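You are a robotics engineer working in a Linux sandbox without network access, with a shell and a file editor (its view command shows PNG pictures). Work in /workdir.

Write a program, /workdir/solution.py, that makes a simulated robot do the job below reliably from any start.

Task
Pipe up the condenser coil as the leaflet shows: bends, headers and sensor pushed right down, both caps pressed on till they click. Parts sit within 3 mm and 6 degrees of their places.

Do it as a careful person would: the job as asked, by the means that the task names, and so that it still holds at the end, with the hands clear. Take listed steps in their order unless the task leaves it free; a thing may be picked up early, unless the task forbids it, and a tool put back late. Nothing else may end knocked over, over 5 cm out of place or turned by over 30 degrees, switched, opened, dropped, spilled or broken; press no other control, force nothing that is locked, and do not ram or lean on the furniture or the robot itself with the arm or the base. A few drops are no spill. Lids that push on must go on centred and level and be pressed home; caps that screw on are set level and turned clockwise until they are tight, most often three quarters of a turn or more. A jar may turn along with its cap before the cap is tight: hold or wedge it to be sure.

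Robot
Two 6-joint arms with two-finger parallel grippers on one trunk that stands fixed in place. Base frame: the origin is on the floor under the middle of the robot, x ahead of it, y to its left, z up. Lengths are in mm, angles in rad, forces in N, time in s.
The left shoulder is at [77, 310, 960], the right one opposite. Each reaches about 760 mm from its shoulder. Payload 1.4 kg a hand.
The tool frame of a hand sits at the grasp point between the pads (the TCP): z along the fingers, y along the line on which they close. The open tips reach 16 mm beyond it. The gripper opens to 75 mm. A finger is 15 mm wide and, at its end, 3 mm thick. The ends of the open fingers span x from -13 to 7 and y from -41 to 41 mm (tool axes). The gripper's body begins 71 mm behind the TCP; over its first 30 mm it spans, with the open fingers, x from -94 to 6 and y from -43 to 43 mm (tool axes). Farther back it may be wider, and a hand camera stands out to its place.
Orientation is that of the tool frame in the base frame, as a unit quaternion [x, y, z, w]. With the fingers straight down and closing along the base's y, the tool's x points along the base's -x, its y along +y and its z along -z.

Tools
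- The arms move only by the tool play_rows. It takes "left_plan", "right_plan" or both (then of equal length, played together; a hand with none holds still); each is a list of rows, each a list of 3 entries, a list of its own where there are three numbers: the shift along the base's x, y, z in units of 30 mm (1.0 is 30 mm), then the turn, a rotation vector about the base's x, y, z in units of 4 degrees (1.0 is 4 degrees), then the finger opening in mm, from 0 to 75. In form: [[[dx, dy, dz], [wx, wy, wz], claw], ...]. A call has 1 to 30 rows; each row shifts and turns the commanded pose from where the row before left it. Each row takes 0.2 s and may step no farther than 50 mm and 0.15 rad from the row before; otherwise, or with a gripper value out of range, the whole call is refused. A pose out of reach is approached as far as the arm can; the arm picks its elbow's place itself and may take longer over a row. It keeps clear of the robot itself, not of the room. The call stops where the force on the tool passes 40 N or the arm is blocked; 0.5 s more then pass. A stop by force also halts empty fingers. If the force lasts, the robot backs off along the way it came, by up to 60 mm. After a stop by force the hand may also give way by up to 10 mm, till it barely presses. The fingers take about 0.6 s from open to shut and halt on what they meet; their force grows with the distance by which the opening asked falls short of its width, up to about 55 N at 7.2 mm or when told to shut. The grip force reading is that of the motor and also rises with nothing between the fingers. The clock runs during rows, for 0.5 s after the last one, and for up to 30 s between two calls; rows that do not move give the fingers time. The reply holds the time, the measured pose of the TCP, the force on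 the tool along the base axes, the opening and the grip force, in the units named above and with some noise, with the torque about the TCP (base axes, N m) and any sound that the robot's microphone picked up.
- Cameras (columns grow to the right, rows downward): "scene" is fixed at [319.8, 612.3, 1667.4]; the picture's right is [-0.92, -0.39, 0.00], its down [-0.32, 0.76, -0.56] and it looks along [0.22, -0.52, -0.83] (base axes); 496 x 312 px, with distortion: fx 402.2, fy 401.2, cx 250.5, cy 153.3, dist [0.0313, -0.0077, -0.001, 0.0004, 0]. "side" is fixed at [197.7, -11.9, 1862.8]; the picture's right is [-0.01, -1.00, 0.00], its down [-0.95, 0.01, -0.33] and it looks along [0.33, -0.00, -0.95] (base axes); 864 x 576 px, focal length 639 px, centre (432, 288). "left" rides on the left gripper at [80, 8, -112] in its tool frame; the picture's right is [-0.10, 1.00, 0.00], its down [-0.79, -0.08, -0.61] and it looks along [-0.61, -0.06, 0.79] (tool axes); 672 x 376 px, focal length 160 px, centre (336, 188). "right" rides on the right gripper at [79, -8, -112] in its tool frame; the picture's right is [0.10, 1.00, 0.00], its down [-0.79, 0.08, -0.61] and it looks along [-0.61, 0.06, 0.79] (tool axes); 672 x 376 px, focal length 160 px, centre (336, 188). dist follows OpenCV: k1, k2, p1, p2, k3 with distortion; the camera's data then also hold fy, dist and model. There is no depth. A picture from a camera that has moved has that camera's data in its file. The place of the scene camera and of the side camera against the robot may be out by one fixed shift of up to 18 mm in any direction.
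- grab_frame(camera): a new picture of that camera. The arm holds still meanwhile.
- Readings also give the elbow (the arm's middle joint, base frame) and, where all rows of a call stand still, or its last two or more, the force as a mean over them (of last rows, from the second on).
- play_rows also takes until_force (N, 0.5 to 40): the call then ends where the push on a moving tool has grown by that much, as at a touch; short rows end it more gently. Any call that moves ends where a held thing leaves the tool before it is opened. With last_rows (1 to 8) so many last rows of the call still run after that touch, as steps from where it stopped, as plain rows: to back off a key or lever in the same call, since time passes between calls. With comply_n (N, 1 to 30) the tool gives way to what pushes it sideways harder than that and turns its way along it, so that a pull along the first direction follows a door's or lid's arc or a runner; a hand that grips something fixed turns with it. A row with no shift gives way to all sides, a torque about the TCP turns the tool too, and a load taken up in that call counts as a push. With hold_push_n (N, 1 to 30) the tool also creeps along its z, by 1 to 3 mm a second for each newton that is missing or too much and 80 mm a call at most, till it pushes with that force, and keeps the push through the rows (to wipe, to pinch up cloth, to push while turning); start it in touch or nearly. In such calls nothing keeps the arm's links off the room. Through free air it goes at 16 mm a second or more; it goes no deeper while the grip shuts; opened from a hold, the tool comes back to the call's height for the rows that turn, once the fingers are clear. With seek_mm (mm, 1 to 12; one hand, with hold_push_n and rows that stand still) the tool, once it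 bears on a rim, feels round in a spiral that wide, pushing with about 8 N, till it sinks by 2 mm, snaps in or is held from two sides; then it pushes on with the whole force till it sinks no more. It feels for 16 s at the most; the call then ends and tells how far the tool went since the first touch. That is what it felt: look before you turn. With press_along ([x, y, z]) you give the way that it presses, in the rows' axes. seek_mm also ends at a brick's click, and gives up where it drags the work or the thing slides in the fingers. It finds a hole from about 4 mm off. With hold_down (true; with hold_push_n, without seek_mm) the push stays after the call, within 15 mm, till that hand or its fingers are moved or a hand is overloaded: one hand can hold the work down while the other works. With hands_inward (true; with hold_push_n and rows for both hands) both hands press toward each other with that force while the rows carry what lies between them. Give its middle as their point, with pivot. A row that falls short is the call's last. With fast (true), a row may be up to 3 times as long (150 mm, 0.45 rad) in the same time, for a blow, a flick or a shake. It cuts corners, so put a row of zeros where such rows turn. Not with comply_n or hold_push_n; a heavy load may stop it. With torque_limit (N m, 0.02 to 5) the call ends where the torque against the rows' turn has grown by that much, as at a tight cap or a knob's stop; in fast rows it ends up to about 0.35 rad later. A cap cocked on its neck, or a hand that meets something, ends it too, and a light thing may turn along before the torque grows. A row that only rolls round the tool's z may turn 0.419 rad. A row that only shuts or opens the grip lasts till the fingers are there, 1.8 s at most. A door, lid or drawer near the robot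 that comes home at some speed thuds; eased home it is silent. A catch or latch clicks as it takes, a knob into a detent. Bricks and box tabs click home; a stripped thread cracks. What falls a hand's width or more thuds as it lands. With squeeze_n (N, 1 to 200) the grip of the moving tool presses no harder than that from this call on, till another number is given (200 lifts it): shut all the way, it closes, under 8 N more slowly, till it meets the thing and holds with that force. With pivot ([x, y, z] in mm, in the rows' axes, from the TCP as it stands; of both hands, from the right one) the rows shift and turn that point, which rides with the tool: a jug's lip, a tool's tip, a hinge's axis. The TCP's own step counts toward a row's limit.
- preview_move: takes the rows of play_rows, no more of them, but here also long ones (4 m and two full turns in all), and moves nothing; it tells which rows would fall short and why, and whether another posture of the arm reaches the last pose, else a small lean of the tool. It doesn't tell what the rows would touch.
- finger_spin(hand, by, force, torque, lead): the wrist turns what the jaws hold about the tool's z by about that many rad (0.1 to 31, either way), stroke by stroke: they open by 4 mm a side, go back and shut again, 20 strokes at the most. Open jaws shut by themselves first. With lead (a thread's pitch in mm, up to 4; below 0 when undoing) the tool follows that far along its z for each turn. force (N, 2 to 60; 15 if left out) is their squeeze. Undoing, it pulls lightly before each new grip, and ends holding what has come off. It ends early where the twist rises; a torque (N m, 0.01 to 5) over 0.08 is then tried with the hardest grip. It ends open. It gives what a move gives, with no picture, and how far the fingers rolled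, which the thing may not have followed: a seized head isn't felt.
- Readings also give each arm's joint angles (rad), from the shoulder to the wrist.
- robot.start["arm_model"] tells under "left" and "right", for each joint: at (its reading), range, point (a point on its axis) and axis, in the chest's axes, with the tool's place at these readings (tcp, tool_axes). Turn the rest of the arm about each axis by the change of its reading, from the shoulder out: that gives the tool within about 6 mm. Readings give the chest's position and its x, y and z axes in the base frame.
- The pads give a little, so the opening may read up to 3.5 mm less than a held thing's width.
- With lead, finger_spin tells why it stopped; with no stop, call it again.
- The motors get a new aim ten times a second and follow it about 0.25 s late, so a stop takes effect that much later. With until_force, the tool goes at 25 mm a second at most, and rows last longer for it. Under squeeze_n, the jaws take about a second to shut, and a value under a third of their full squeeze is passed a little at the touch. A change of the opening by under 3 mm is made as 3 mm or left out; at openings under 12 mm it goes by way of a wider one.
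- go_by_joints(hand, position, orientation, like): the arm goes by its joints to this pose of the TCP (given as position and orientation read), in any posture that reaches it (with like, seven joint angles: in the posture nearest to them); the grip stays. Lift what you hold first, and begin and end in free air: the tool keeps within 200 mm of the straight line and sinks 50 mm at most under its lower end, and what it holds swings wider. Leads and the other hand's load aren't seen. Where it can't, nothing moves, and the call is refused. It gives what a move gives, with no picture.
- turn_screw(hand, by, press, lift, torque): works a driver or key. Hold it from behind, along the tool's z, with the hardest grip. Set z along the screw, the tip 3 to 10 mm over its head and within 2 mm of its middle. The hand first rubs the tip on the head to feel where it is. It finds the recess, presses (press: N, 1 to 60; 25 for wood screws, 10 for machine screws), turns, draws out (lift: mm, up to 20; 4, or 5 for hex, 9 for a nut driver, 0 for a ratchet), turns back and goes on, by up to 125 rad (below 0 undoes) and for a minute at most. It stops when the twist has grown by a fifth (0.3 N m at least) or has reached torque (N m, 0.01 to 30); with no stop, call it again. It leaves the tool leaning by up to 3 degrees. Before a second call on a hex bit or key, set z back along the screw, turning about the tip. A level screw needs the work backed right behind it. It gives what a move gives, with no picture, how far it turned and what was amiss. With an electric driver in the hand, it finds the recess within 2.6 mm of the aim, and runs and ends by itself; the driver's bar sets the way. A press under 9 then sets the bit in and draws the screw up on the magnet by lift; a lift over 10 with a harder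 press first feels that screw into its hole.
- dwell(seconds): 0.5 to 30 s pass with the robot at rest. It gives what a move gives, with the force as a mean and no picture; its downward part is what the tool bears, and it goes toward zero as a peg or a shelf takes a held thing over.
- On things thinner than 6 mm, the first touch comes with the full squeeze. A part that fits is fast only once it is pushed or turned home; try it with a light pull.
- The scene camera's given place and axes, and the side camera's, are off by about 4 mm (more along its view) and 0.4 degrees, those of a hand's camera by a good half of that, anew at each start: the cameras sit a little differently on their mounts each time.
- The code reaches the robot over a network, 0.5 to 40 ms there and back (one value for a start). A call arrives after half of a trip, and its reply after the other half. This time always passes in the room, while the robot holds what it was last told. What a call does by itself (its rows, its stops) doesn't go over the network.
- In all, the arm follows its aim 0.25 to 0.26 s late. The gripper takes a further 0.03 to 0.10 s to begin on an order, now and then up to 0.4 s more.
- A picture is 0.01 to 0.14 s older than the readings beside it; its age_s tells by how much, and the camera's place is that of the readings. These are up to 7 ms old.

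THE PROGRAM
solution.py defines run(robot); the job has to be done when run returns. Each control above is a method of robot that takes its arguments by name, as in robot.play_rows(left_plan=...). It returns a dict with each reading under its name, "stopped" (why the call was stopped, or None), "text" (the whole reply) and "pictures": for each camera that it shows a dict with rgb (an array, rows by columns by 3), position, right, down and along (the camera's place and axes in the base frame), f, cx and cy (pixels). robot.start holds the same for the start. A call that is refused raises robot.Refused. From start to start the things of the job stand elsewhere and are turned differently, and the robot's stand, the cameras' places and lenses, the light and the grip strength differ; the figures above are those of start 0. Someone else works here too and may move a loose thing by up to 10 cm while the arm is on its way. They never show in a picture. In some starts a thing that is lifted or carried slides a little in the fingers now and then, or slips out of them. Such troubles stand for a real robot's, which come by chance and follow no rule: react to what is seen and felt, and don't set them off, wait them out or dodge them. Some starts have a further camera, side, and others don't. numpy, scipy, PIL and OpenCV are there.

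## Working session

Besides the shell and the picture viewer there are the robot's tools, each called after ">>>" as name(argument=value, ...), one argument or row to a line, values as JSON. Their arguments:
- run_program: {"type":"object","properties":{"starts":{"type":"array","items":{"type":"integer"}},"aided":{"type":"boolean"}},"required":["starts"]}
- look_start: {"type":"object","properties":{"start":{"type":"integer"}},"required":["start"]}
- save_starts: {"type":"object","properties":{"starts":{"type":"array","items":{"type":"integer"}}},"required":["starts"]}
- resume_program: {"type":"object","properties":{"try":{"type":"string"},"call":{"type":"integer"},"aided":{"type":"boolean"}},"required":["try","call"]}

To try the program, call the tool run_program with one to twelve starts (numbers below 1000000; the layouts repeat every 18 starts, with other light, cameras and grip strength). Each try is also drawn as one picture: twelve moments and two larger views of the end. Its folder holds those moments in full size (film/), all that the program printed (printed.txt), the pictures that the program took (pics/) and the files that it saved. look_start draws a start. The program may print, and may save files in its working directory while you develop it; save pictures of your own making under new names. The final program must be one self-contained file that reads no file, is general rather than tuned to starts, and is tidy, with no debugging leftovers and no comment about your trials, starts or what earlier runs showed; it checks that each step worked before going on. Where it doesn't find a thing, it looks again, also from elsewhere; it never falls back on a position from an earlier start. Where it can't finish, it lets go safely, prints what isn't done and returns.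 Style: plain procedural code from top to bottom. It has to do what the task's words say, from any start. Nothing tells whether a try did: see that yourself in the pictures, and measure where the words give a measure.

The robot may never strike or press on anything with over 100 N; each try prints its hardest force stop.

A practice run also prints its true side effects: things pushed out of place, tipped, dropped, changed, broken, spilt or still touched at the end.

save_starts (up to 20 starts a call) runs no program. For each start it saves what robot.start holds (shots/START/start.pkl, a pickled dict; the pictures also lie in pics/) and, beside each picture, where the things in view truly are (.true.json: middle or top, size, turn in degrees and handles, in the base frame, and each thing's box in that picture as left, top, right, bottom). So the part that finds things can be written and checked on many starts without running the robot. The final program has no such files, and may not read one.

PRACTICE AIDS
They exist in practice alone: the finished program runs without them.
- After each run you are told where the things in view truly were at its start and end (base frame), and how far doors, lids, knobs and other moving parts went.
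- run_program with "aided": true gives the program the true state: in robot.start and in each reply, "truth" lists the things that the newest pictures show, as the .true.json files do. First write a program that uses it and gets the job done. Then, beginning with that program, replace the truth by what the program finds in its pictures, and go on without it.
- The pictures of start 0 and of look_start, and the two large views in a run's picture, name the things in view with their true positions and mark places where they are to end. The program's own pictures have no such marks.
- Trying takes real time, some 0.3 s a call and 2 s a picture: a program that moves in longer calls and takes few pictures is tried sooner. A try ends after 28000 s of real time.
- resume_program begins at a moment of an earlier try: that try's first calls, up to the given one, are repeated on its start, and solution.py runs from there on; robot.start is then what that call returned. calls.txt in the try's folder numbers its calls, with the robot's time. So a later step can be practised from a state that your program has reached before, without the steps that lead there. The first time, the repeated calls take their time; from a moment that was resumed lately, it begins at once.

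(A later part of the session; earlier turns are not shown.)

View /workdir/v/a.png

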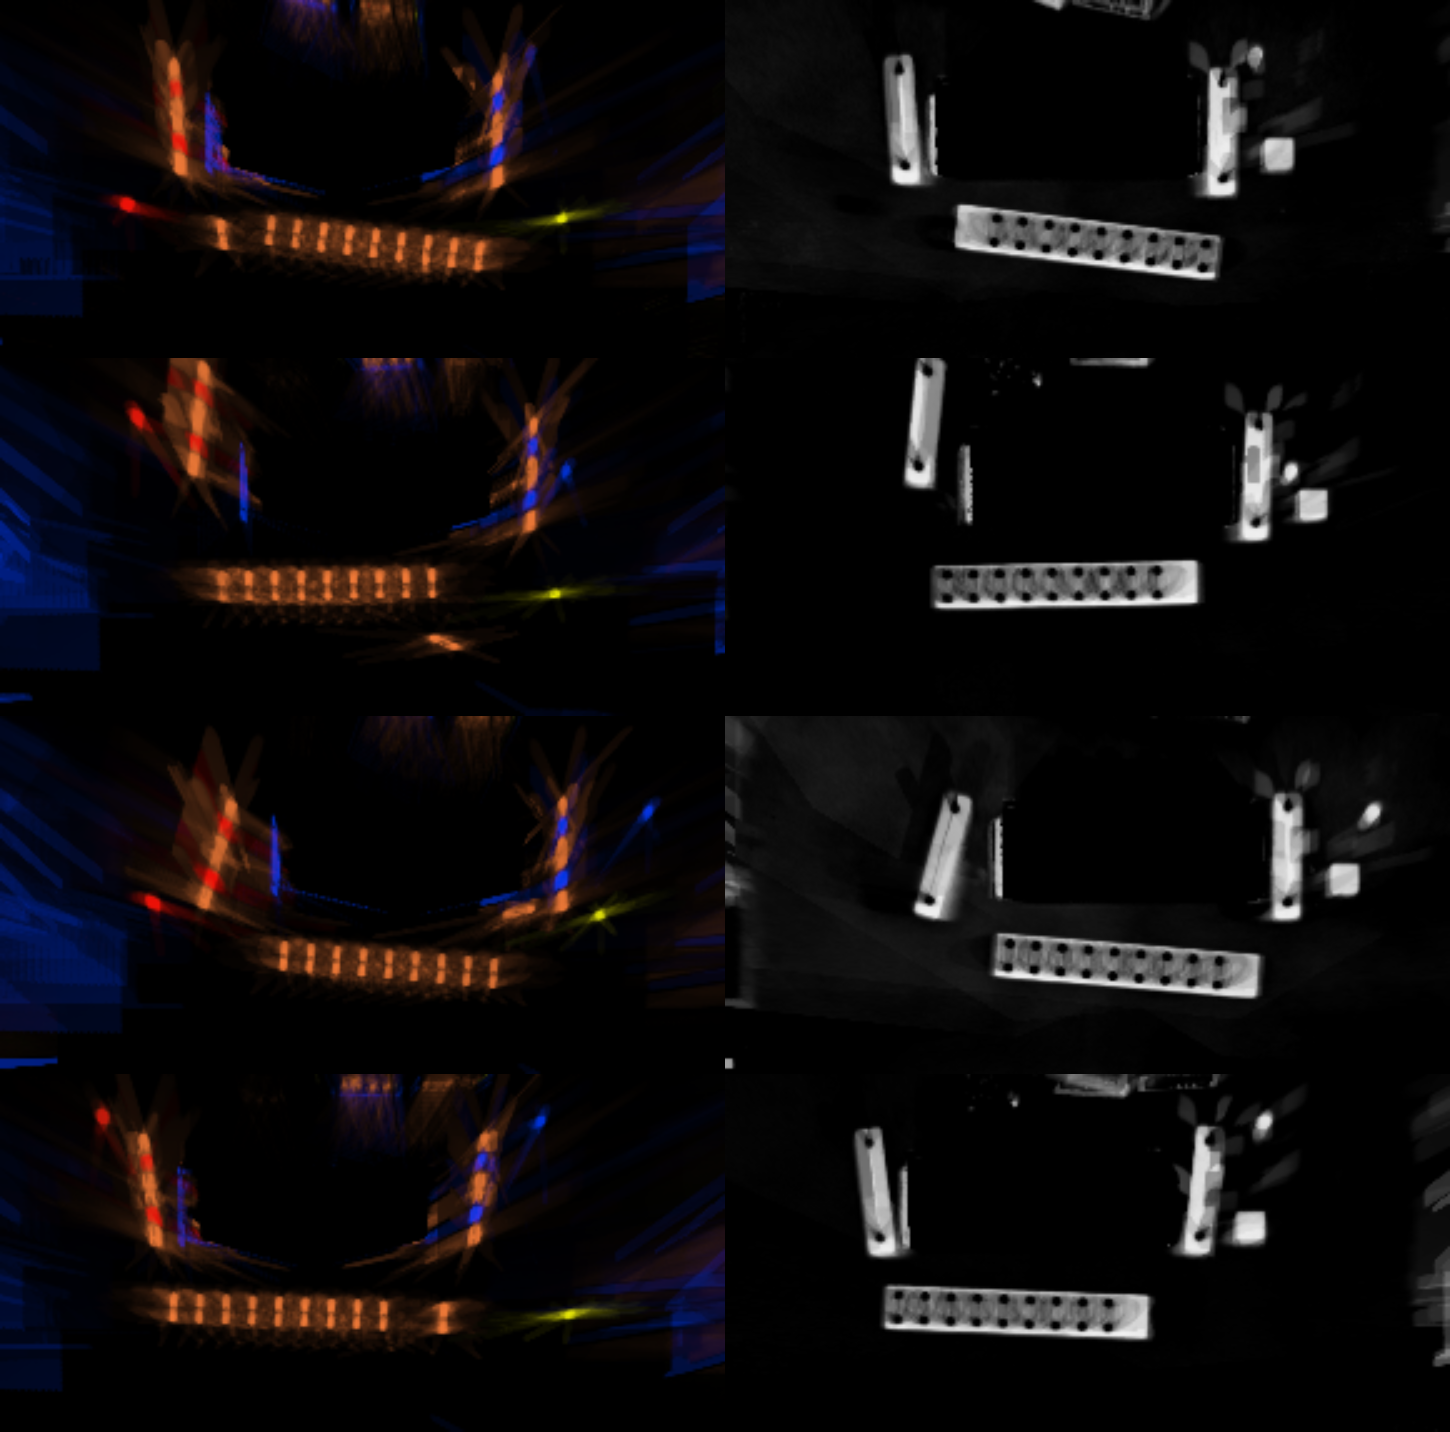

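```bash
cd /workdir; ls; wc -l p/*; cat mk.sh; cat p/a_head.py p/b_shapes.py p/c_vision.py
```

```text
__pycache__
coil0.json
crop.py
dev0.py
kin0.py
ld.py
lg.py
mk.sh
mock.py
mont.py
p
pics
pl.py
plot.py
runs
shots
shp.py
solution.py
src
start0
t1.py
t2.py
t3.py
t4.py
t5.py
t6.py
t7.py
t8.py
t9.py
v
   72 p/a_head.py
   86 p/b_shapes.py
  171 p/c_vision.py
  192 p/d_arm.py
  131 p/e_move.py
   85 p/f_survey.py
   79 p/g_grasp.py
  112 p/x1.py
   21 p/x2.py
   52 p/x3.py
   58 p/x4.py
   21 p/x5.py
   65 p/x6.py
   10 p/x7.py
   12 p/x_dev.py
   25 p/x_lib.py
 1192 total
#!/bin/sh
cd /workdir/p && cat [a-w]_*.py "$@" > ../solution.py && python3 -m py_compile ../solution.py
"""Pipe up the condenser coil: bends, headers, caps and sensor, in the leaflet's order.

Lengths are in mm and poses are 4x4 matrices. Everything is reckoned in a world frame that is tied to the
coil: each hand picture that shows the coil also refines a model of how that arm differs from its readings.
"""
from types import SimpleNamespace

import cv2
import numpy as np
from scipy.spatial.transform import Rotation

S = SimpleNamespace()  # the robot, its last readings, the arms' state and the things found


# ---------------------------------------------------------------- poses

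def frame(R=np.eye(3), p=(0, 0, 0)):
    T = np.eye(4)
    T[:3, :3], T[:3, 3] = R, p
    return T


def turn(axis, angle):
    c, s = np.cos(angle), np.sin(angle)
    rows = {'x': [[1, 0, 0], [0, c, -s], [0, s, c]], 'y': [[c, 0, s], [0, 1, 0], [-s, 0, c]],
            'z': [[c, -s, 0], [s, c, 0], [0, 0, 1]]}
    return np.array(rows[axis])


def at(x, y, z, yaw=0):
    return frame(turn('z', np.radians(yaw)), (x, y, z))


def up(z):
    return frame(p=(0, 0, z))


def inv(T):
    return frame(T[:3, :3].T, -T[:3, :3].T @ T[:3, 3])


def carry(T, X):
    return np.asarray(X, float) @ T[:3, :3].T + T[:3, 3]


def twist(v):
    return frame(Rotation.from_rotvec(v[3:]).as_matrix(), v[:3])


def untwist(T):
    return np.r_[T[:3, 3], Rotation.from_matrix(T[:3, :3]).as_rotvec()]


def adjoint(T):
    """Turns a small twist in the axes of T into the same motion in the axes that T is given in."""
    R = T[:3, :3]
    return np.block([[R, np.cross(T[:3, 3], R.T).T], [np.zeros((3, 3)), R]])


def spread(*sigma):
    """Covariance of a pose from three lengths and three angles in degrees."""
    return np.diag(np.r_[sigma[:3], np.radians(sigma[3:])] ** 2)


def yaw_of(T):
    return np.degrees(np.arctan2(T[1, 0], T[0, 0]))


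def lean_of(T):
    return np.degrees(np.arccos(np.clip(T[2, 2], -1, 1)))


# ---------------------------------------------------------------- shapes: lists of (colour, corners of a convex piece)

GREY, COPPER, RED, BLUE, YELLOW, BLACK, SLATE, HIDDEN = range(8)
COLOUR = np.array([[150, 150, 146], [150, 98, 58], [165, 42, 42], [45, 95, 175], [190, 175, 30],
                   [50, 50, 50], [75, 90, 110], [60, 60, 60]], float)
TABLE, MOUTH = 740.0, 855.0  # heights of the table and of the coil's tube mouths
PITCH, ROW, PLATE = 38.1, 33.0, -17.7
MOUTHS = np.array([[(1 - row) * ROW, (3.75 - col - (row == 1) / 2) * PITCH, 0] for row in range(3) for col in range(8)])
WELL = np.array([30.0, -166.9, 5.5])
RINGS = [(RED, MOUTHS[0]), (RED, MOUTHS[4]), (BLUE, MOUTHS[19]), (BLUE, MOUTHS[23]), (YELLOW, WELL * [1, 1, 0])]


def ring(centre, radius, axis=(0, 0, 1), n=28):
    axis = np.array(axis, float)
    u = np.cross(axis, [0, 1, 0] if abs(axis[1]) < 0.9 else [1, 0, 0])
    u /= np.linalg.norm(u)
    t = np.arange(n) * 2 * np.pi / n
    return np.add(centre, 1.004 * radius * (np.outer(np.cos(t), u) + np.outer(np.sin(t), np.cross(axis, u))))


def loft(colour, sections):
    return [(colour, np.vstack(pair)) for pair in zip(sections, sections[1:])]


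def turned(colour, profile, origin=(0, 0, 0), axis=(0, 0, 1)):
    return loft(colour, [ring(np.add(origin, np.multiply(axis, z)), r, axis) for z, r in profile])


def box(colour, low, high):
    return [(colour, np.array([[x, y, z] for x in (low[0], high[0]) for y in (low[1], high[1])
                               for z in (low[2], high[2])], float))]


def moved(shape, T):
    return [(colour, carry(T, X)) for colour, X in shape]


def coil_shape():
    shape = [(colour, ring(centre + [0, 0, PLATE], 13.3)) for colour, centre in RINGS]
    for centre in MOUTHS:
        shape += turned(COPPER, [(0, 8.9), (-3, 7.15), (-13.4, 7.15), (PLATE, 6.2)], centre)
    return shape + turned(COPPER, [(0, 5.5), (PLATE - WELL[2], 5.5)], WELL)


def bend_shape():
    r, half, straight = 6.35, PITCH / 2, 17.6
    arc = [ring((half * np.cos(a), 0, straight + half * np.sin(a)), r, (-np.sin(a), 0, np.cos(a)))
           for a in np.linspace(0, np.pi, 13)]
    return loft(COPPER, [ring((half, 0, 0), r)] + arc + [ring((-half, 0, 0), r)])


def header_shape(colour, r, stub):
    shape = turned(COPPER, [(60, stub), (75, stub), (96, stub)])
    for s in (1, -1):
        shape += turned(COPPER, [(0, 6.35), (15, 6.35), (35, 6.35), (60, 6.35)], (s * 2 * PITCH, 0, 0))
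        for paint, stations in ((COPPER, (0, 13, 25.5)), (colour, (25.5, 40, 55.5)), (COPPER, (55.5, 72, 89))):
            shape += turned(paint, [(s * x, r) for x in stations], (0, 0, 60), (1, 0, 0))
    return shape


FINGER = np.array([[16, 3, -8, 3.5, 3], [0, 4.4, -21, 5.6, 5.5], [-28, 6, -43, 14, 10], [-52, 7, -69, 24, 16],
                   [-60, 7, -94, 26, 16]])  # z, front x, back x, thickness at the front and at the back


def gripper_shape(opening):
    y = opening / 2
    shape = box(HIDDEN, (-94, -43, -90), (6, 43, -60)) + box(HIDDEN, (-100, -y - 30, -62), (6, y + 30, -51))
    for s in (1, -1):
        shape += loft(BLACK, [np.array([[f, s * y, z], [f, s * (y + t), z], [b, s * (y + u), z], [b, s * y, z]])
                              for z, f, b, t, u in FINGER[:4]])
    return shape + turned(HIDDEN, [(-85, 30), (-150, 30)], (-44, 0, 0))


COIL = coil_shape()
COIL_BODY = box(GREY, (-52, -182, TABLE - MOUTH), (52, 170, PLATE)) + box(GREY, (-65, -210, TABLE - MOUTH), (65, 200, -90))
SHAPES = {
    'bend': bend_shape(),
    'inlet header': header_shape(RED, 9.5, 7.9),
    'outlet header': header_shape(BLUE, 7.94, 6.35),
    'red cap': turned(RED, [(0, 11), (18, 10)]),
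    'blue cap': turned(BLUE, [(0, 9), (18, 8)]),
    'sensor': (turned(GREY, [(0, 3), (24, 3)]) + turned(YELLOW, [(24, 8), (45, 8), (46, 7)])
               + turned(BLACK, [(46, 5), (54, 5)])),
}


# ---------------------------------------------------------------- fitting shapes to pictures

def view(picture):
    U, _, V = np.linalg.svd(np.array([picture['right'], picture['down'], picture['along']]).T)
    return SimpleNamespace(T=frame(U @ V, picture['position']), rgb=picture['rgb'].astype(np.float32), blind=[],
                           f=np.array([picture['f'], picture.get('fy', picture['f'])]), dist=picture.get('dist'),
                           c=np.array([picture['cx'], picture['cy']]) - 0.5)


def pixels(v, X):
    """Where points given in the camera's axes appear in its picture."""
    x = X[..., :2] / np.maximum(X[..., 2:], 1.0)
    if v.dist is not None:
        k1, k2, p1, p2, k3 = v.dist
        a, b, r = x[..., 0], x[..., 1], np.minimum((x * x).sum(-1), 2)
        g = 1 + k1 * r + k2 * r ** 2 + k3 * r ** 3
        x = np.stack([a * g + 2 * p1 * a * b + p2 * (r + 2 * a * a), b * g + p1 * (r + 2 * b * b) + 2 * p2 * a * b], -1)
    return x * v.f + v.c


def sample(image, uv):
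    flat = uv.reshape(-1, uv.shape[-2], 2).astype(np.float32)
    parts = [cv2.remap(image, flat[k:k + 30000], None, cv2.INTER_LINEAR, borderMode=cv2.BORDER_REPLICATE)
             for k in range(0, len(flat), 30000)]
    return np.concatenate(parts).reshape(uv.shape[:-1] + image.shape[2:])


def paint(v, shape, T, others, fine):
    """A map of the colour expected at each pixel (plus 16 on the shape itself), and the shape's piece outlines."""
    h, w = v.rgb.shape[:2]
    W, pieces = inv(v.T), []
    for own, group, A in ((1, shape, W @ T), (0, [*others, *v.blind], W)):
        for colour, X in group:
            C = carry(A, X)
            uv = pixels(v, C)
            if C[:, 2].min() < 12 or (uv.max(0) < 0).any() or (uv.min(0) > (w, h)).any():
                continue
            k = cv2.convexHull(uv.astype(np.float32), returnPoints=False)[:, 0]
            flat = np.ptp(X[:, 2]) < 1e-6
            pieces.append((np.linalg.norm(C.mean(0)) + 1000 * flat, own, colour, X[k], uv[k]))
    pieces.sort(key=lambda piece: -piece[0])
    label = np.zeros((h * fine, w * fine), np.uint8)
    for _, own, colour, _, uv in pieces:
        cv2.fillConvexPoly(label, np.round(((uv + 0.5) * fine - 0.5) * 16).astype(np.int32), colour + 16 * own, 8, 4)
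    return label, [piece[2:] for piece in pieces if piece[1] and piece[2] != GREY]


def outline(v, shape, T, others=(), fine=3):
    """Visible edge points, one to a pixel: rows of point (3), pixel (2), normal (2), colour inside and outside."""
    label, hulls = paint(v, shape, T, others, fine)
    rows = [np.zeros((0, 8))]
    for colour, X, uv in hulls:
        side = np.roll(uv, -1, 0) - uv
        length = np.hypot(*side.T) + 1e-9
        run = np.r_[0, np.cumsum(length)]
        t = np.arange(0.5, run[-1], 1.0)
        k = np.searchsorted(run, t) - 1
        a = ((t - run[k]) / length[k])[:, None]
        rows.append(np.c_[X[k] * (1 - a) + np.roll(X, -1, 0)[k] * a, uv[k] + side[k] * a,
                          side[k, 1] / length[k], -side[k, 0] / length[k], np.full(len(k), colour)])
    o = np.vstack(rows)
    o = o[((o[:, 3:5] > 4) & (o[:, 3:5] < np.array(v.rgb.shape[1::-1]) - 5)).all(1)]
    steps = np.array([-1.6, -0.6, 0.7, 1.5, 2.3])[:, None, None]
    across = ((o[:, 3:5] + steps * o[:, 5:7] + 0.5) * fine).astype(int)
    seen = label[across[..., 1], across[..., 0]]
    beyond = seen[2] % 16
    clean = (seen[:2] == o[:, 7] + 16).all(0) & (seen[2:] % 16 == beyond).all(0) & (beyond != o[:, 7]) & (beyond != HIDDEN)
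    return np.c_[o, beyond][clean]


def contrast(o):
    """The change of hue expected across each edge point, or of brightness where the hue is alike."""
    step = COLOUR[o[:, 7].astype(int)] - COLOUR[o[:, 8].astype(int)]
    hue = step - step.mean(1, keepdims=True)
    size = np.linalg.norm(hue, axis=1, keepdims=True)
    return np.where(size > 35, hue / np.maximum(size, 1), np.sign(step.mean(1, keepdims=True)) / 4)


def edges(v, o, reach):
    """How far along its normal each edge point truly lies, and how strong the edge is there."""
    d = np.arange(-reach - 1, reach + 1.01, 0.5)
    spots = (o[:, None, 3:5] + d[:, None] * o[:, None, 5:7]).astype(np.float32)
    profile = cv2.remap(v.rgb, spots, None, cv2.INTER_CUBIC, borderMode=cv2.BORDER_REPLICATE)
    g = np.einsum('nkc,nc->nk', profile[:, :-2] - profile[:, 2:], contrast(o))
    k = np.argmax(g[:, 1:-1] * np.exp(-0.5 * (d[2:-2] / reach) ** 2), 1) + 1
    a, b, c = (g[np.arange(len(g)), k + step] for step in (-1, 0, 1))
    return d[k + 1] + 0.25 * np.clip((a - c) / np.minimum(a - 2 * b + c, -1e-6), -2, 2), b


def edge_motion(v, T, o):
    """How each edge point moves along its normal with a twist of the shape, and with a swelling of the outline."""
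    A = inv(v.T) @ T
    C, n = carry(A, o[:, :3]), o[:, 5:7] * v.f
    g = np.c_[n / C[:, 2:], -(n * C[:, :2]).sum(1) / C[:, 2] ** 2] @ A[:3, :3]
    return np.c_[g, np.cross(o[:, :3], g), np.ones(len(o))]


def fit(views, shape, T, cov, reaches=(4, 3, 2, 1.5, 1.5), others=(), expected=None):
    """Refine a pose from its outlines. cov is the doubt about the expected pose (T if none), in the shape's axes."""
    expected = T if expected is None else expected
    prior = np.zeros((7, 7))
    prior[:6, :6], prior[6, 6] = np.linalg.inv(cov), 1 / 0.15 ** 2
    for reach in reaches:
        seen = [(v, o) for v, o in ((v, outline(v, shape, T, others)) for v in views) if len(o)]
        if not seen:
            return SimpleNamespace(T=expected, cov=cov, score=0.0, count=0, points=0)
        d, strength = np.hstack([edges(v, o, reach) for v, o in seen])
        J = np.vstack([edge_motion(v, T, o) for v, o in seen])
        x, x0 = np.zeros(7), np.r_[untwist(inv(T) @ expected), 0]
        for _ in range(5):
            w = np.clip((strength - 2) / 8, 0, 1) / (1 + ((d - J @ x) / (reach / 5)) ** 2) * 2 / reach ** 2
            H = J.T @ (J * w[:, None]) + prior
            x = np.linalg.solve(H, J.T @ (w * d) + prior @ x0)
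        T = T @ twist(x[:6])
    good = (abs(d - J @ x) < 0.6) & (strength > 4)
    return SimpleNamespace(T=T, cov=np.linalg.inv(H)[:6, :6], score=good.mean(), count=good.sum(), points=len(good))


def grid(span, step):
    axes = [np.arange(-(s // step), s // step + 1) * step for s in span]
    return np.stack(np.meshgrid(*axes), -1).reshape(-1, len(span))


def search(v, shape, T, cov, span, step=2, others=(), tries=3):
    """Fit a shape that may lie as far as span from T along each of its axes."""
    o = outline(v, shape, T, others)
    if len(o) < 10:
        return fit([v], shape, T, cov, others=others)
    o = o[::max(1, len(o) // 200)]
    shifts, soft, n = grid(span, step), cv2.GaussianBlur(v.rgb, (0, 0), 1.5), 1.5 * o[:, 5:7]
    uv = pixels(v, carry(inv(v.T) @ T, o[:, :3] + shifts[:, None]))
    merit = np.clip(((sample(soft, uv - n) - sample(soft, uv + n)) * contrast(o)).sum(2), -20, 20).mean(1)
    fits = []
    for _ in range(tries):
        best = shifts[merit.argmax()]
        merit[np.linalg.norm(shifts - best, axis=1) < 2.5 * step] = -99
        fits.append(fit([v], shape, T @ frame(p=best), cov, (4, 3, 3, 2, 1.5, 1.5), others, T))
    return max(fits, key=lambda f: f.count * f.score)


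def hue(rgb):
    return 3 * (rgb - rgb.mean(-1, keepdims=True)) / (rgb.sum(-1, keepdims=True) + 30)


def likeness(v):
    """For each pixel and each colour up to SLATE, how much the pixel looks like it (0 to 1)."""
    if not hasattr(v, 'like'):
        h = cv2.GaussianBlur(hue(v.rgb), (0, 0), 0.6)
        h -= np.median(h[::4, ::4].reshape(-1, 3), 0)
        size, ideal = np.linalg.norm(h, axis=-1, keepdims=True), hue(COLOUR[:HIDDEN])
        full = np.maximum(np.linalg.norm(ideal, axis=1), 0.1)
        angle = np.arccos(np.clip(h @ ideal.T / (size + 1e-6) / full, -1, 1))
        v.like = (np.clip(size / full * 2.5 - 0.3, 0, 1) * np.exp(-0.5 * (angle / 0.27) ** 2)).astype(np.float32)
        v.like[..., GREY] = 1 - v.like[..., COPPER:BLACK].max(-1)
        v.like[..., BLUE] *= np.clip(size[..., 0] / full[BLUE] * 4 - 1.4, 0, 1)
    return v.like


def spot_coil(v, centre, span, yaws):
    """A rough pose of the coil, from where its mouths and its five coloured rings match the picture."""
    marks = [(COPPER, m + [0, 0, -5]) for m in MOUTHS] + [(GREY, m + [0, PITCH / 2, -12]) for m in MOUTHS]
    marks += [(colour, p) for colour, c in RINGS for p in ring(c + [0, 0, PLATE], 10.5, n=10)]
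    colours, points = np.array([m[0] for m in marks]), np.array([m[1] for m in marks])
    places, found = centre + grid(span, 3), []
    for yaw in yaws:
        uv = pixels(v, carry(inv(v.T), places[:, None] + carry(at(0, 0, 0, yaw), points)))
        merit = sum(sample(np.ascontiguousarray(likeness(v)[..., c]), uv[:, colours == c]).sum(1) for c in set(colours))
        found.append((merit.max(), at(*places[merit.argmax()], yaw)))
    return max(found, key=lambda f: f[0])[1]
```

```bash
cd /workdir; cat p/d_arm.py p/e_move.py
```

```text
# ---------------------------------------------------------------- the arms

SIDE = {'left': 1, 'right': -1}
UPPER, FORE, WRIST, HAND, OFFSET = 264.0, 252.2, 73.85, 166.45, 43.85
LOW = np.array([-2.583, -1.535, 0.24, -1.535, 0.035, -2.059])
HIGH = np.array([3.019, 2.059, 3.054, 1.535, 3.106, 2.059])
STIFFNESS = np.array([80, 80, 80, 10, 10, 10]) * 1000.0  # N mm per rad
FRICTION = np.radians([0.35, 0.75, 0.8, 0.5, 0.4, 0.5])  # how far a joint trails its command
PLAY = np.radians([0.15, 0.04, 0.01, 0.01, 0.02, 0.03])  # how far a link trails its motor
FLEX = np.radians([0, 0.14, -0.14, 0.54, 1.53, 0]) / 1000  # how far a link sags, per N mm of a 1 kg hand
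# The unknowns of an arm: joint offsets, the pose of its base and the pose of its camera on the hand.
USUAL = np.r_[np.radians([0, 0, 0.7, 0, 0, 0]), 0, 0, 0, np.radians([0, -1.05, 0]), np.zeros(6)]
DOUBT = np.r_[np.radians([0.5, 0.4, 0.5, 1.5, 1.5, 2]), 14, 14, 3, np.radians([0.3, 0.3, 0.4]),
              2, 1.7, 1.5, np.radians([0.2, 0.2, 0.2])]
SCATTER = spread(0.4, 0.4, 0.35, 0.1, 0.1, 0.08)  # what the model leaves unexplained, at the tool


def shoulder(hand):
    return np.array([60, 300 * SIDE[hand], 960.0])


def forward(hand, q):
    s, pitch = SIDE[hand], q[1] + q[2] + q[3]
    slopes, links = np.array([q[1], q[1] + q[2] - 0.24, pitch]), np.array([UPPER, FORE, WRIST])
    A = turn('z', -s * q[0])
    R = A @ turn('y', pitch) @ turn('x', -s * (q[4] - np.pi / 2)) @ turn('z', -s * q[5])
    return frame(R, shoulder(hand) + A @ [20 + links @ np.sin(slopes), 0, links @ np.cos(slopes)] + R @ [OFFSET, 0, HAND])


def inverse(hand, T):
    """Joint angles for one pose or many, and the margin left to the arm's limits (mm or degrees)."""
    s, R = SIDE[hand], T[..., :3, :3]
    w = T[..., :3, 3] - R @ [OFFSET, 0, HAND] - shoulder(hand)
    bearing = np.arctan2(w[..., 1], w[..., 0])
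    c, n = np.cos(bearing)[..., None], np.sin(bearing)[..., None]
    ahead, aside = c * R[..., 0, :] + n * R[..., 1, :], c * R[..., 1, :] - n * R[..., 0, :]
    pitch = np.arctan2(ahead[..., 2], R[..., 2, 2]) % (2 * np.pi)
    r, h = np.hypot(w[..., 0], w[..., 1]) - 20 - WRIST * np.sin(pitch), w[..., 2] - WRIST * np.cos(pitch)
    elbow = np.arccos(np.clip((r * r + h * h - UPPER ** 2 - FORE ** 2) / (2 * UPPER * FORE), -1, 1))
    lift = np.arctan2(r, h) - np.arctan2(FORE * np.sin(elbow), UPPER + FORE * np.cos(elbow))
    q = np.stack([-s * bearing, lift, elbow + 0.24, pitch - lift - elbow - 0.24,
                  np.pi / 2 + s * np.arcsin(np.clip(aside[..., 2], -1, 1)), -s * np.arctan2(aside[..., 0], aside[..., 1])], -1)
    room = np.degrees(np.minimum(q - LOW, HIGH - q))[..., [0, 1, 3, 4, 5]].min(-1)
    return q, np.minimum(UPPER + FORE - np.hypot(r, h), room)


def jacobian(hand, q):
    """The tool's twist, in its own axes, for each joint."""
    back = inv(forward(hand, q))
    return np.array([untwist(back @ forward(hand, q + step)) for step in 1e-5 * np.eye(6)]).T / 1e-5


def torques(hand, q, force, point=(0, 0, 0)):
    """The joint torques of a force (base axes) at a point of the tool."""
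    force = forward(hand, q)[:3, :3].T @ force
    return jacobian(hand, q).T @ np.r_[force, np.cross(point, force)]


def pointing(x, y, z, bearing, tilt, roll=0):
    """A tool pose whose fingers lean from straight down towards a bearing; at roll 0 the camera is underneath."""
    return frame(turn('z', np.radians(bearing)) @ turn('y', np.radians(180 - tilt)) @ turn('z', np.radians(roll)), (x, y, z))


def read_pose(hand):
    q = np.delete(np.array(S.reading[hand + '_joint angles']), 2)
    return frame(forward(hand, q)[:3, :3], S.reading[hand + '_position'])


def set_up_arm(hand):
    T = read_pose(hand)
    q = inverse(hand, T)[0]
    S.arms[hand] = SimpleNamespace(
        q=q, command=T, opening=75.0, held=None, model=USUAL.copy(), cov=np.diag(DOUBT ** 2), drift=np.eye(4),
        mount=inv(T) @ view(S.reading['pictures'][hand]).T, slack=np.zeros(6))


def base_error(hand):
    pivot = frame(p=shoulder(hand))
    return pivot @ twist(S.arms[hand].model[6:12]) @ inv(pivot)


def joint_error(hand, q):
    arm = S.arms[hand]
    return arm.model[:6] + FLEX * torques(hand, q, [0, 0, -9.81], (-44, 0, -120)) - PLAY * arm.slack


def tool_pose(hand, q=None):
    """Where the tool truly is at these joint readings."""
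    q = S.arms[hand].q if q is None else q
    return base_error(hand) @ forward(hand, q + joint_error(hand, q)) @ S.arms[hand].drift


def camera_mount(hand):
    return S.arms[hand].mount @ twist(S.arms[hand].model[12:])


def joints_for(hand, T):
    """The joint readings at which the tool truly is at T."""
    q = inverse(hand, inv(base_error(hand)) @ T @ inv(S.arms[hand].drift))[0]
    return q - joint_error(hand, q - joint_error(hand, q))


def margin(hand, T):
    return inverse(hand, inv(base_error(hand)) @ T)[1]


def take_reading(reading):
    S.reading = reading
    for hand, arm in S.arms.items():
        arm.q = inverse(hand, read_pose(hand))[0]
        arm.slack = np.clip((commanded(hand) - arm.q) / np.radians(0.1), -1, 1)


def commanded(hand):
    return inverse(hand, S.arms[hand].command)[0]


def play(hand, joints, opening=None, **options):
    """Command these joint angles, one row each. Returns why the call was stopped, if it was."""
    arm = S.arms[hand]
    arm.opening = arm.opening if opening is None else float(opening)
    for first in range(0, len(joints), 30):
        rows = []
        for q in joints[first:first + 30]:
            T = forward(hand, np.clip(q, LOW + [0, 0, 0.05, 0, 0, 0], HIGH))
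            T[:3, 3] = arm.command[:3, 3] + (T[:3, 3] - arm.command[:3, 3]).round(1)  # as the robot rounds it
            spin = Rotation.from_matrix(T[:3, :3] @ arm.command[:3, :3].T).as_rotvec(degrees=True)
            rows.append([((T[:3, 3] - arm.command[:3, 3]) / 30).tolist(), (spin / 4).tolist(), arm.opening])
            arm.command = T
        take_reading(S.robot.play_rows(**{hand + '_plan': rows}, **options))
        if S.reading['stopped']:
            arm.command = read_pose(hand)
            return S.reading['stopped']
    return None


def steps(hand, q0, q1, length=30, angle=0.11):
    """Joint angles from q0 to q1, so close that no row moves or turns the tool by more than is given."""
    count = 1
    while True:
        way = np.linspace(q0, q1, count + 1)
        poses = [forward(hand, q) for q in way]
        moves = np.array([untwist(inv(a) @ b) for a, b in zip(poses, poses[1:])])
        excess = max(np.linalg.norm(moves[:, :3], axis=1).max() / length, np.linalg.norm(moves[:, 3:], axis=1).max() / angle)
        if excess <= 1:
            return list(way[1:])
        count = max(count + 1, int(count * excess))


def look(hand):
    """A picture from a hand's camera. If it shows the coil, its pose and the arm's model are corrected by that."""
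    arm = S.arms[hand]
    v = view(S.robot.grab_frame(camera=hand)['pictures'][hand])
    arm.q = inverse(hand, v.T @ inv(arm.mount))[0]
    arm.drift = np.eye(4)
    place_view(hand, v)
    mount = camera_mount(hand)
    A = np.hstack([jacobian(hand, arm.q), adjoint(inv(tool_pose(hand)) @ frame(p=shoulder(hand))), adjoint(mount)])
    to_coil = -adjoint(inv(S.coil) @ tool_pose(hand))
    A = to_coil @ A
    cov = A @ arm.cov @ A.T + to_coil @ SCATTER @ to_coil.T
    others = standing() + held_shape(hand, v.T)
    if np.trace(cov[:3, :3]) > 6 ** 2:
        start = spot_coil(v, S.coil[:3, 3], (48, 48, 24), [yaw_of(S.coil)])
        found = fit([v], COIL, start, cov, (6, 5, 4, 3, 2, 2, 1.5, 1.5), others, S.coil)
    else:
        found = fit([v], COIL, S.coil, cov, (3, 2, 1.5, 1.5), others)
    v.anchored = found.score > 0.55 and found.count > 100
    if v.anchored:
        gain = arm.cov @ A.T @ np.linalg.inv(cov)
        arm.model = arm.model + gain @ untwist(inv(S.coil) @ found.T)
        arm.cov = arm.cov - gain @ (cov - found.cov) @ gain.T
        arm.drift = inv(tool_pose(hand)) @ S.coil @ inv(found.T) @ v.T @ inv(camera_mount(hand))
        place_view(hand, v)
    return v


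def place_view(hand, v):
    T = tool_pose(hand)
    v.T, v.blind = T @ camera_mount(hand), moved(gripper_shape(S.reading[hand + '_width']), T)


def standing(skip=None):
    """The pieces of all parts that are not in a hand, in the world's axes."""
    return [piece for part in S.parts if part is not skip and part.T is not None for piece in moved(part.shape, part.T)]


def held_shape(hand, camera):
    part = S.arms[hand].held
    return moved(part.shape, camera @ part.grip) if part else []


# ---------------------------------------------------------------- moving without touching

CORNER, CELL, CELLS = np.array([100, -750]), 2.0, (450, 750)
GAPS = (0, 2, 4, 6, 8, 12)
TREMOR = np.radians([0.3, 0.95, -0.85, 0.3, -0.35, 0.35])  # about each joint's friction, phased so that the tool moves little


def gripper_points(opening):
    """Points on the fingers, the body and the camera, in the tool's axes."""
    points = []
    for z in np.r_[16:-20:-4, -20:-61:-8]:
        front, back, t, u = (np.interp(-z, -FINGER[:, 0], column) for column in FINGER[:, 1:].T)
        for a in np.linspace(0, 1, int((front - back) / 8) + 2):
            points += [[front + (back - front) * a, s * (opening / 2 + y), z] for y in (0, t + (u - t) * a) for s in (1, -1)]
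    points += [[x, y, z] for x in np.linspace(-94, 6, 9) for y in np.linspace(-43, 43, 8) for z in (-68, -85)
               if z == -68 or x in (-94, 6) or abs(y) == 43]
    points += [p for z in (-105, -130, -160, -190, -220) for p in ring((-44, 0, z), 30, n=12)]
    points += [[x, 0, z] for x in range(-10, 80, 10) for z in (-130, -120)]
    camera = np.array([[0, 1, 0], [-0.79, 0, -0.61], [-0.61, 0, 0.79]])
    points += [[80, 0, -112] + np.array([a, b, c]) @ camera for a in (-23, 0, 23) for b in (-15, 0, 15) for c in (-30, -15, 0)]
    return np.array(points)


def relief(extra=()):
    """Height maps of the table with all that is on it, grown by each of the GAPS."""
    heights = np.full(CELLS, TABLE, np.float32)
    pieces = moved(COIL + COIL_BODY, S.coil) + S.fixtures + standing() + list(extra)
    for _, X in sorted(pieces, key=lambda piece: piece[1][:, 2].max()):
        uv = ((X[:, :2] - CORNER)[:, ::-1] / CELL * 16).astype(np.int32)
        cv2.fillConvexPoly(heights, cv2.convexHull(uv), float(X[:, 2].max()), 8, 4)
    return [cv2.dilate(heights, cv2.getStructuringElement(cv2.MORPH_ELLIPSE, (gap + 1, gap + 1))) + gap for gap in GAPS]


def clearance(maps, poses, points):
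    """For each tool pose, the widest of the GAPS that the points keep, or -5 if they touch."""
    W = np.einsum('nij,kj->nki', poses[:, :3, :3], points) + poses[:, None, :3, 3]
    i, j = np.moveaxis(np.clip(np.round((W[..., :2] - CORNER) / CELL).astype(int), 0, np.array(CELLS) - 1), -1, 0)
    gaps = np.full(len(poses), -5.0)
    for gap, heights in zip(GAPS, maps):
        gaps[(W[..., 2] > heights[i, j]).all(1)] = gap
    return gaps


def hand_points(hand):
    arm = S.arms[hand]
    load = [X[::4] for _, X in held_shape(hand, camera_mount(hand))]
    return np.vstack([gripper_points(max(arm.opening, S.reading[hand + '_width']))] + load)


def rest_pose(hand):
    return pointing(330, 370 * SIDE[hand], 1010, 0, 10)


def raised(hand, T, height):
    """T lifted by that height, and drawn towards the shoulder as far as is needed to stay in reach."""
    inward = (shoulder(hand) - T[:3, 3]) * [1, 1, 0]
    options = np.array([frame(p=inward / np.linalg.norm(inward) * d + [0, 0, height]) @ T for d in range(0, 200, 10)])
    return options[np.argmax(margin(hand, options) > 3)]


def travel(hand, T, opening=None):
    """Take the tool to T through free air, by the lowest way that keeps clear of everything."""
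    arm, maps = S.arms[hand], relief()
    points, here = hand_points(hand), tool_pose(hand)
    best = None
    for first, last in sorted(((a, b) for a in (0, 30, 70, 120, 200) for b in (0, 30, 70, 120, 200)), key=sum):
        stops = [raised(hand, pose, height) for pose, height in ((here, first), (T, last)) if height] + [T]
        way = [commanded(hand)]
        for stop in stops:
            way += steps(hand, way[-1], joints_for(hand, stop))
        error = base_error(hand), joint_error(hand, way[-1])
        fine = np.array([error[0] @ forward(hand, q + error[1]) for a, b in zip(way, way[1:]) for q in np.linspace(a, b, 5)[1:]])
        gaps = np.minimum(clearance(maps, fine, points), clearance(maps, up(-8) @ fine, points) + 6)
        from_ends = np.minimum(*(np.linalg.norm(fine[:, :3, 3] - end[:3, 3], axis=1) for end in (here, T)))
        lack = np.maximum(np.minimum(from_ends / 3 - 5, 12) - gaps, 0).sum()
        if best is None or lack < best[0]:
            best = lack, way[1:]
        if lack == 0:
            break
    arm.drift = np.eye(4)
    return play(hand, eased(best[1]), opening)


def eased(way):
    """The same way with a gentle end."""
    return way if len(way) < 2 else way[:-1] + [0.4 * way[-2] + 0.6 * way[-1], 0.1 * way[-2] + 0.9 * way[-1], way[-1]]


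def trembling(way, first, last):
    sizes = np.linspace(first, last, len(way))
    return [q + (-1) ** k * size * TREMOR for k, (q, size) in enumerate(zip(way, sizes))]


def glide(hand, T, step=3, force=0, point=(0, 0, 0)):
    """A short straight move. A tremor that fades at its end keeps the joints from sticking short of T.

    With a force, each joint is commanded as far ahead as it will yield when that point of the tool presses down.
    """
    arm = S.arms[hand]
    arm.slack = np.zeros(6)
    goal = joints_for(hand, T)
    goal = goal + torques(hand, goal, [0, 0, -force], point) / STIFFNESS
    way = steps(hand, commanded(hand), goal, step, 0.04)
    stopped = play(hand, trembling(way + [goal] * 14, 1.6, 0.6) + [goal] if len(way) < 4 else
                   trembling(way[len(way) % 2:], 1.3, 1.6) + trembling([goal] * 14, 1.6, 0.6) + [goal])
    arm.slack = np.zeros(6)
    return stopped


def miss(hand, T, point):
    return carry(tool_pose(hand), point) - carry(T, point)


def settle(hand, T, point, within=1.5, tries=4, trust=0.9):
    """Glide to T in free air. Where the arm comes to rest is taken for its command, which cancels its sag."""
    arm = S.arms[hand]
    for attempt in range(tries):
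        glide(hand, T)
        arm.command = forward(hand, arm.q * trust + commanded(hand) * (1 - trust))
        trust = trust / (1 + trust * 0.7)
        note('settle', miss(hand, T, point))
        if np.linalg.norm(miss(hand, T, point) * [1, 1, 0.6]) < within:
            return True
    return False


def set_fingers(hand, opening, **options):
    play(hand, [commanded(hand)] * 2, opening, **options)
    return S.reading[hand + '_width']
```

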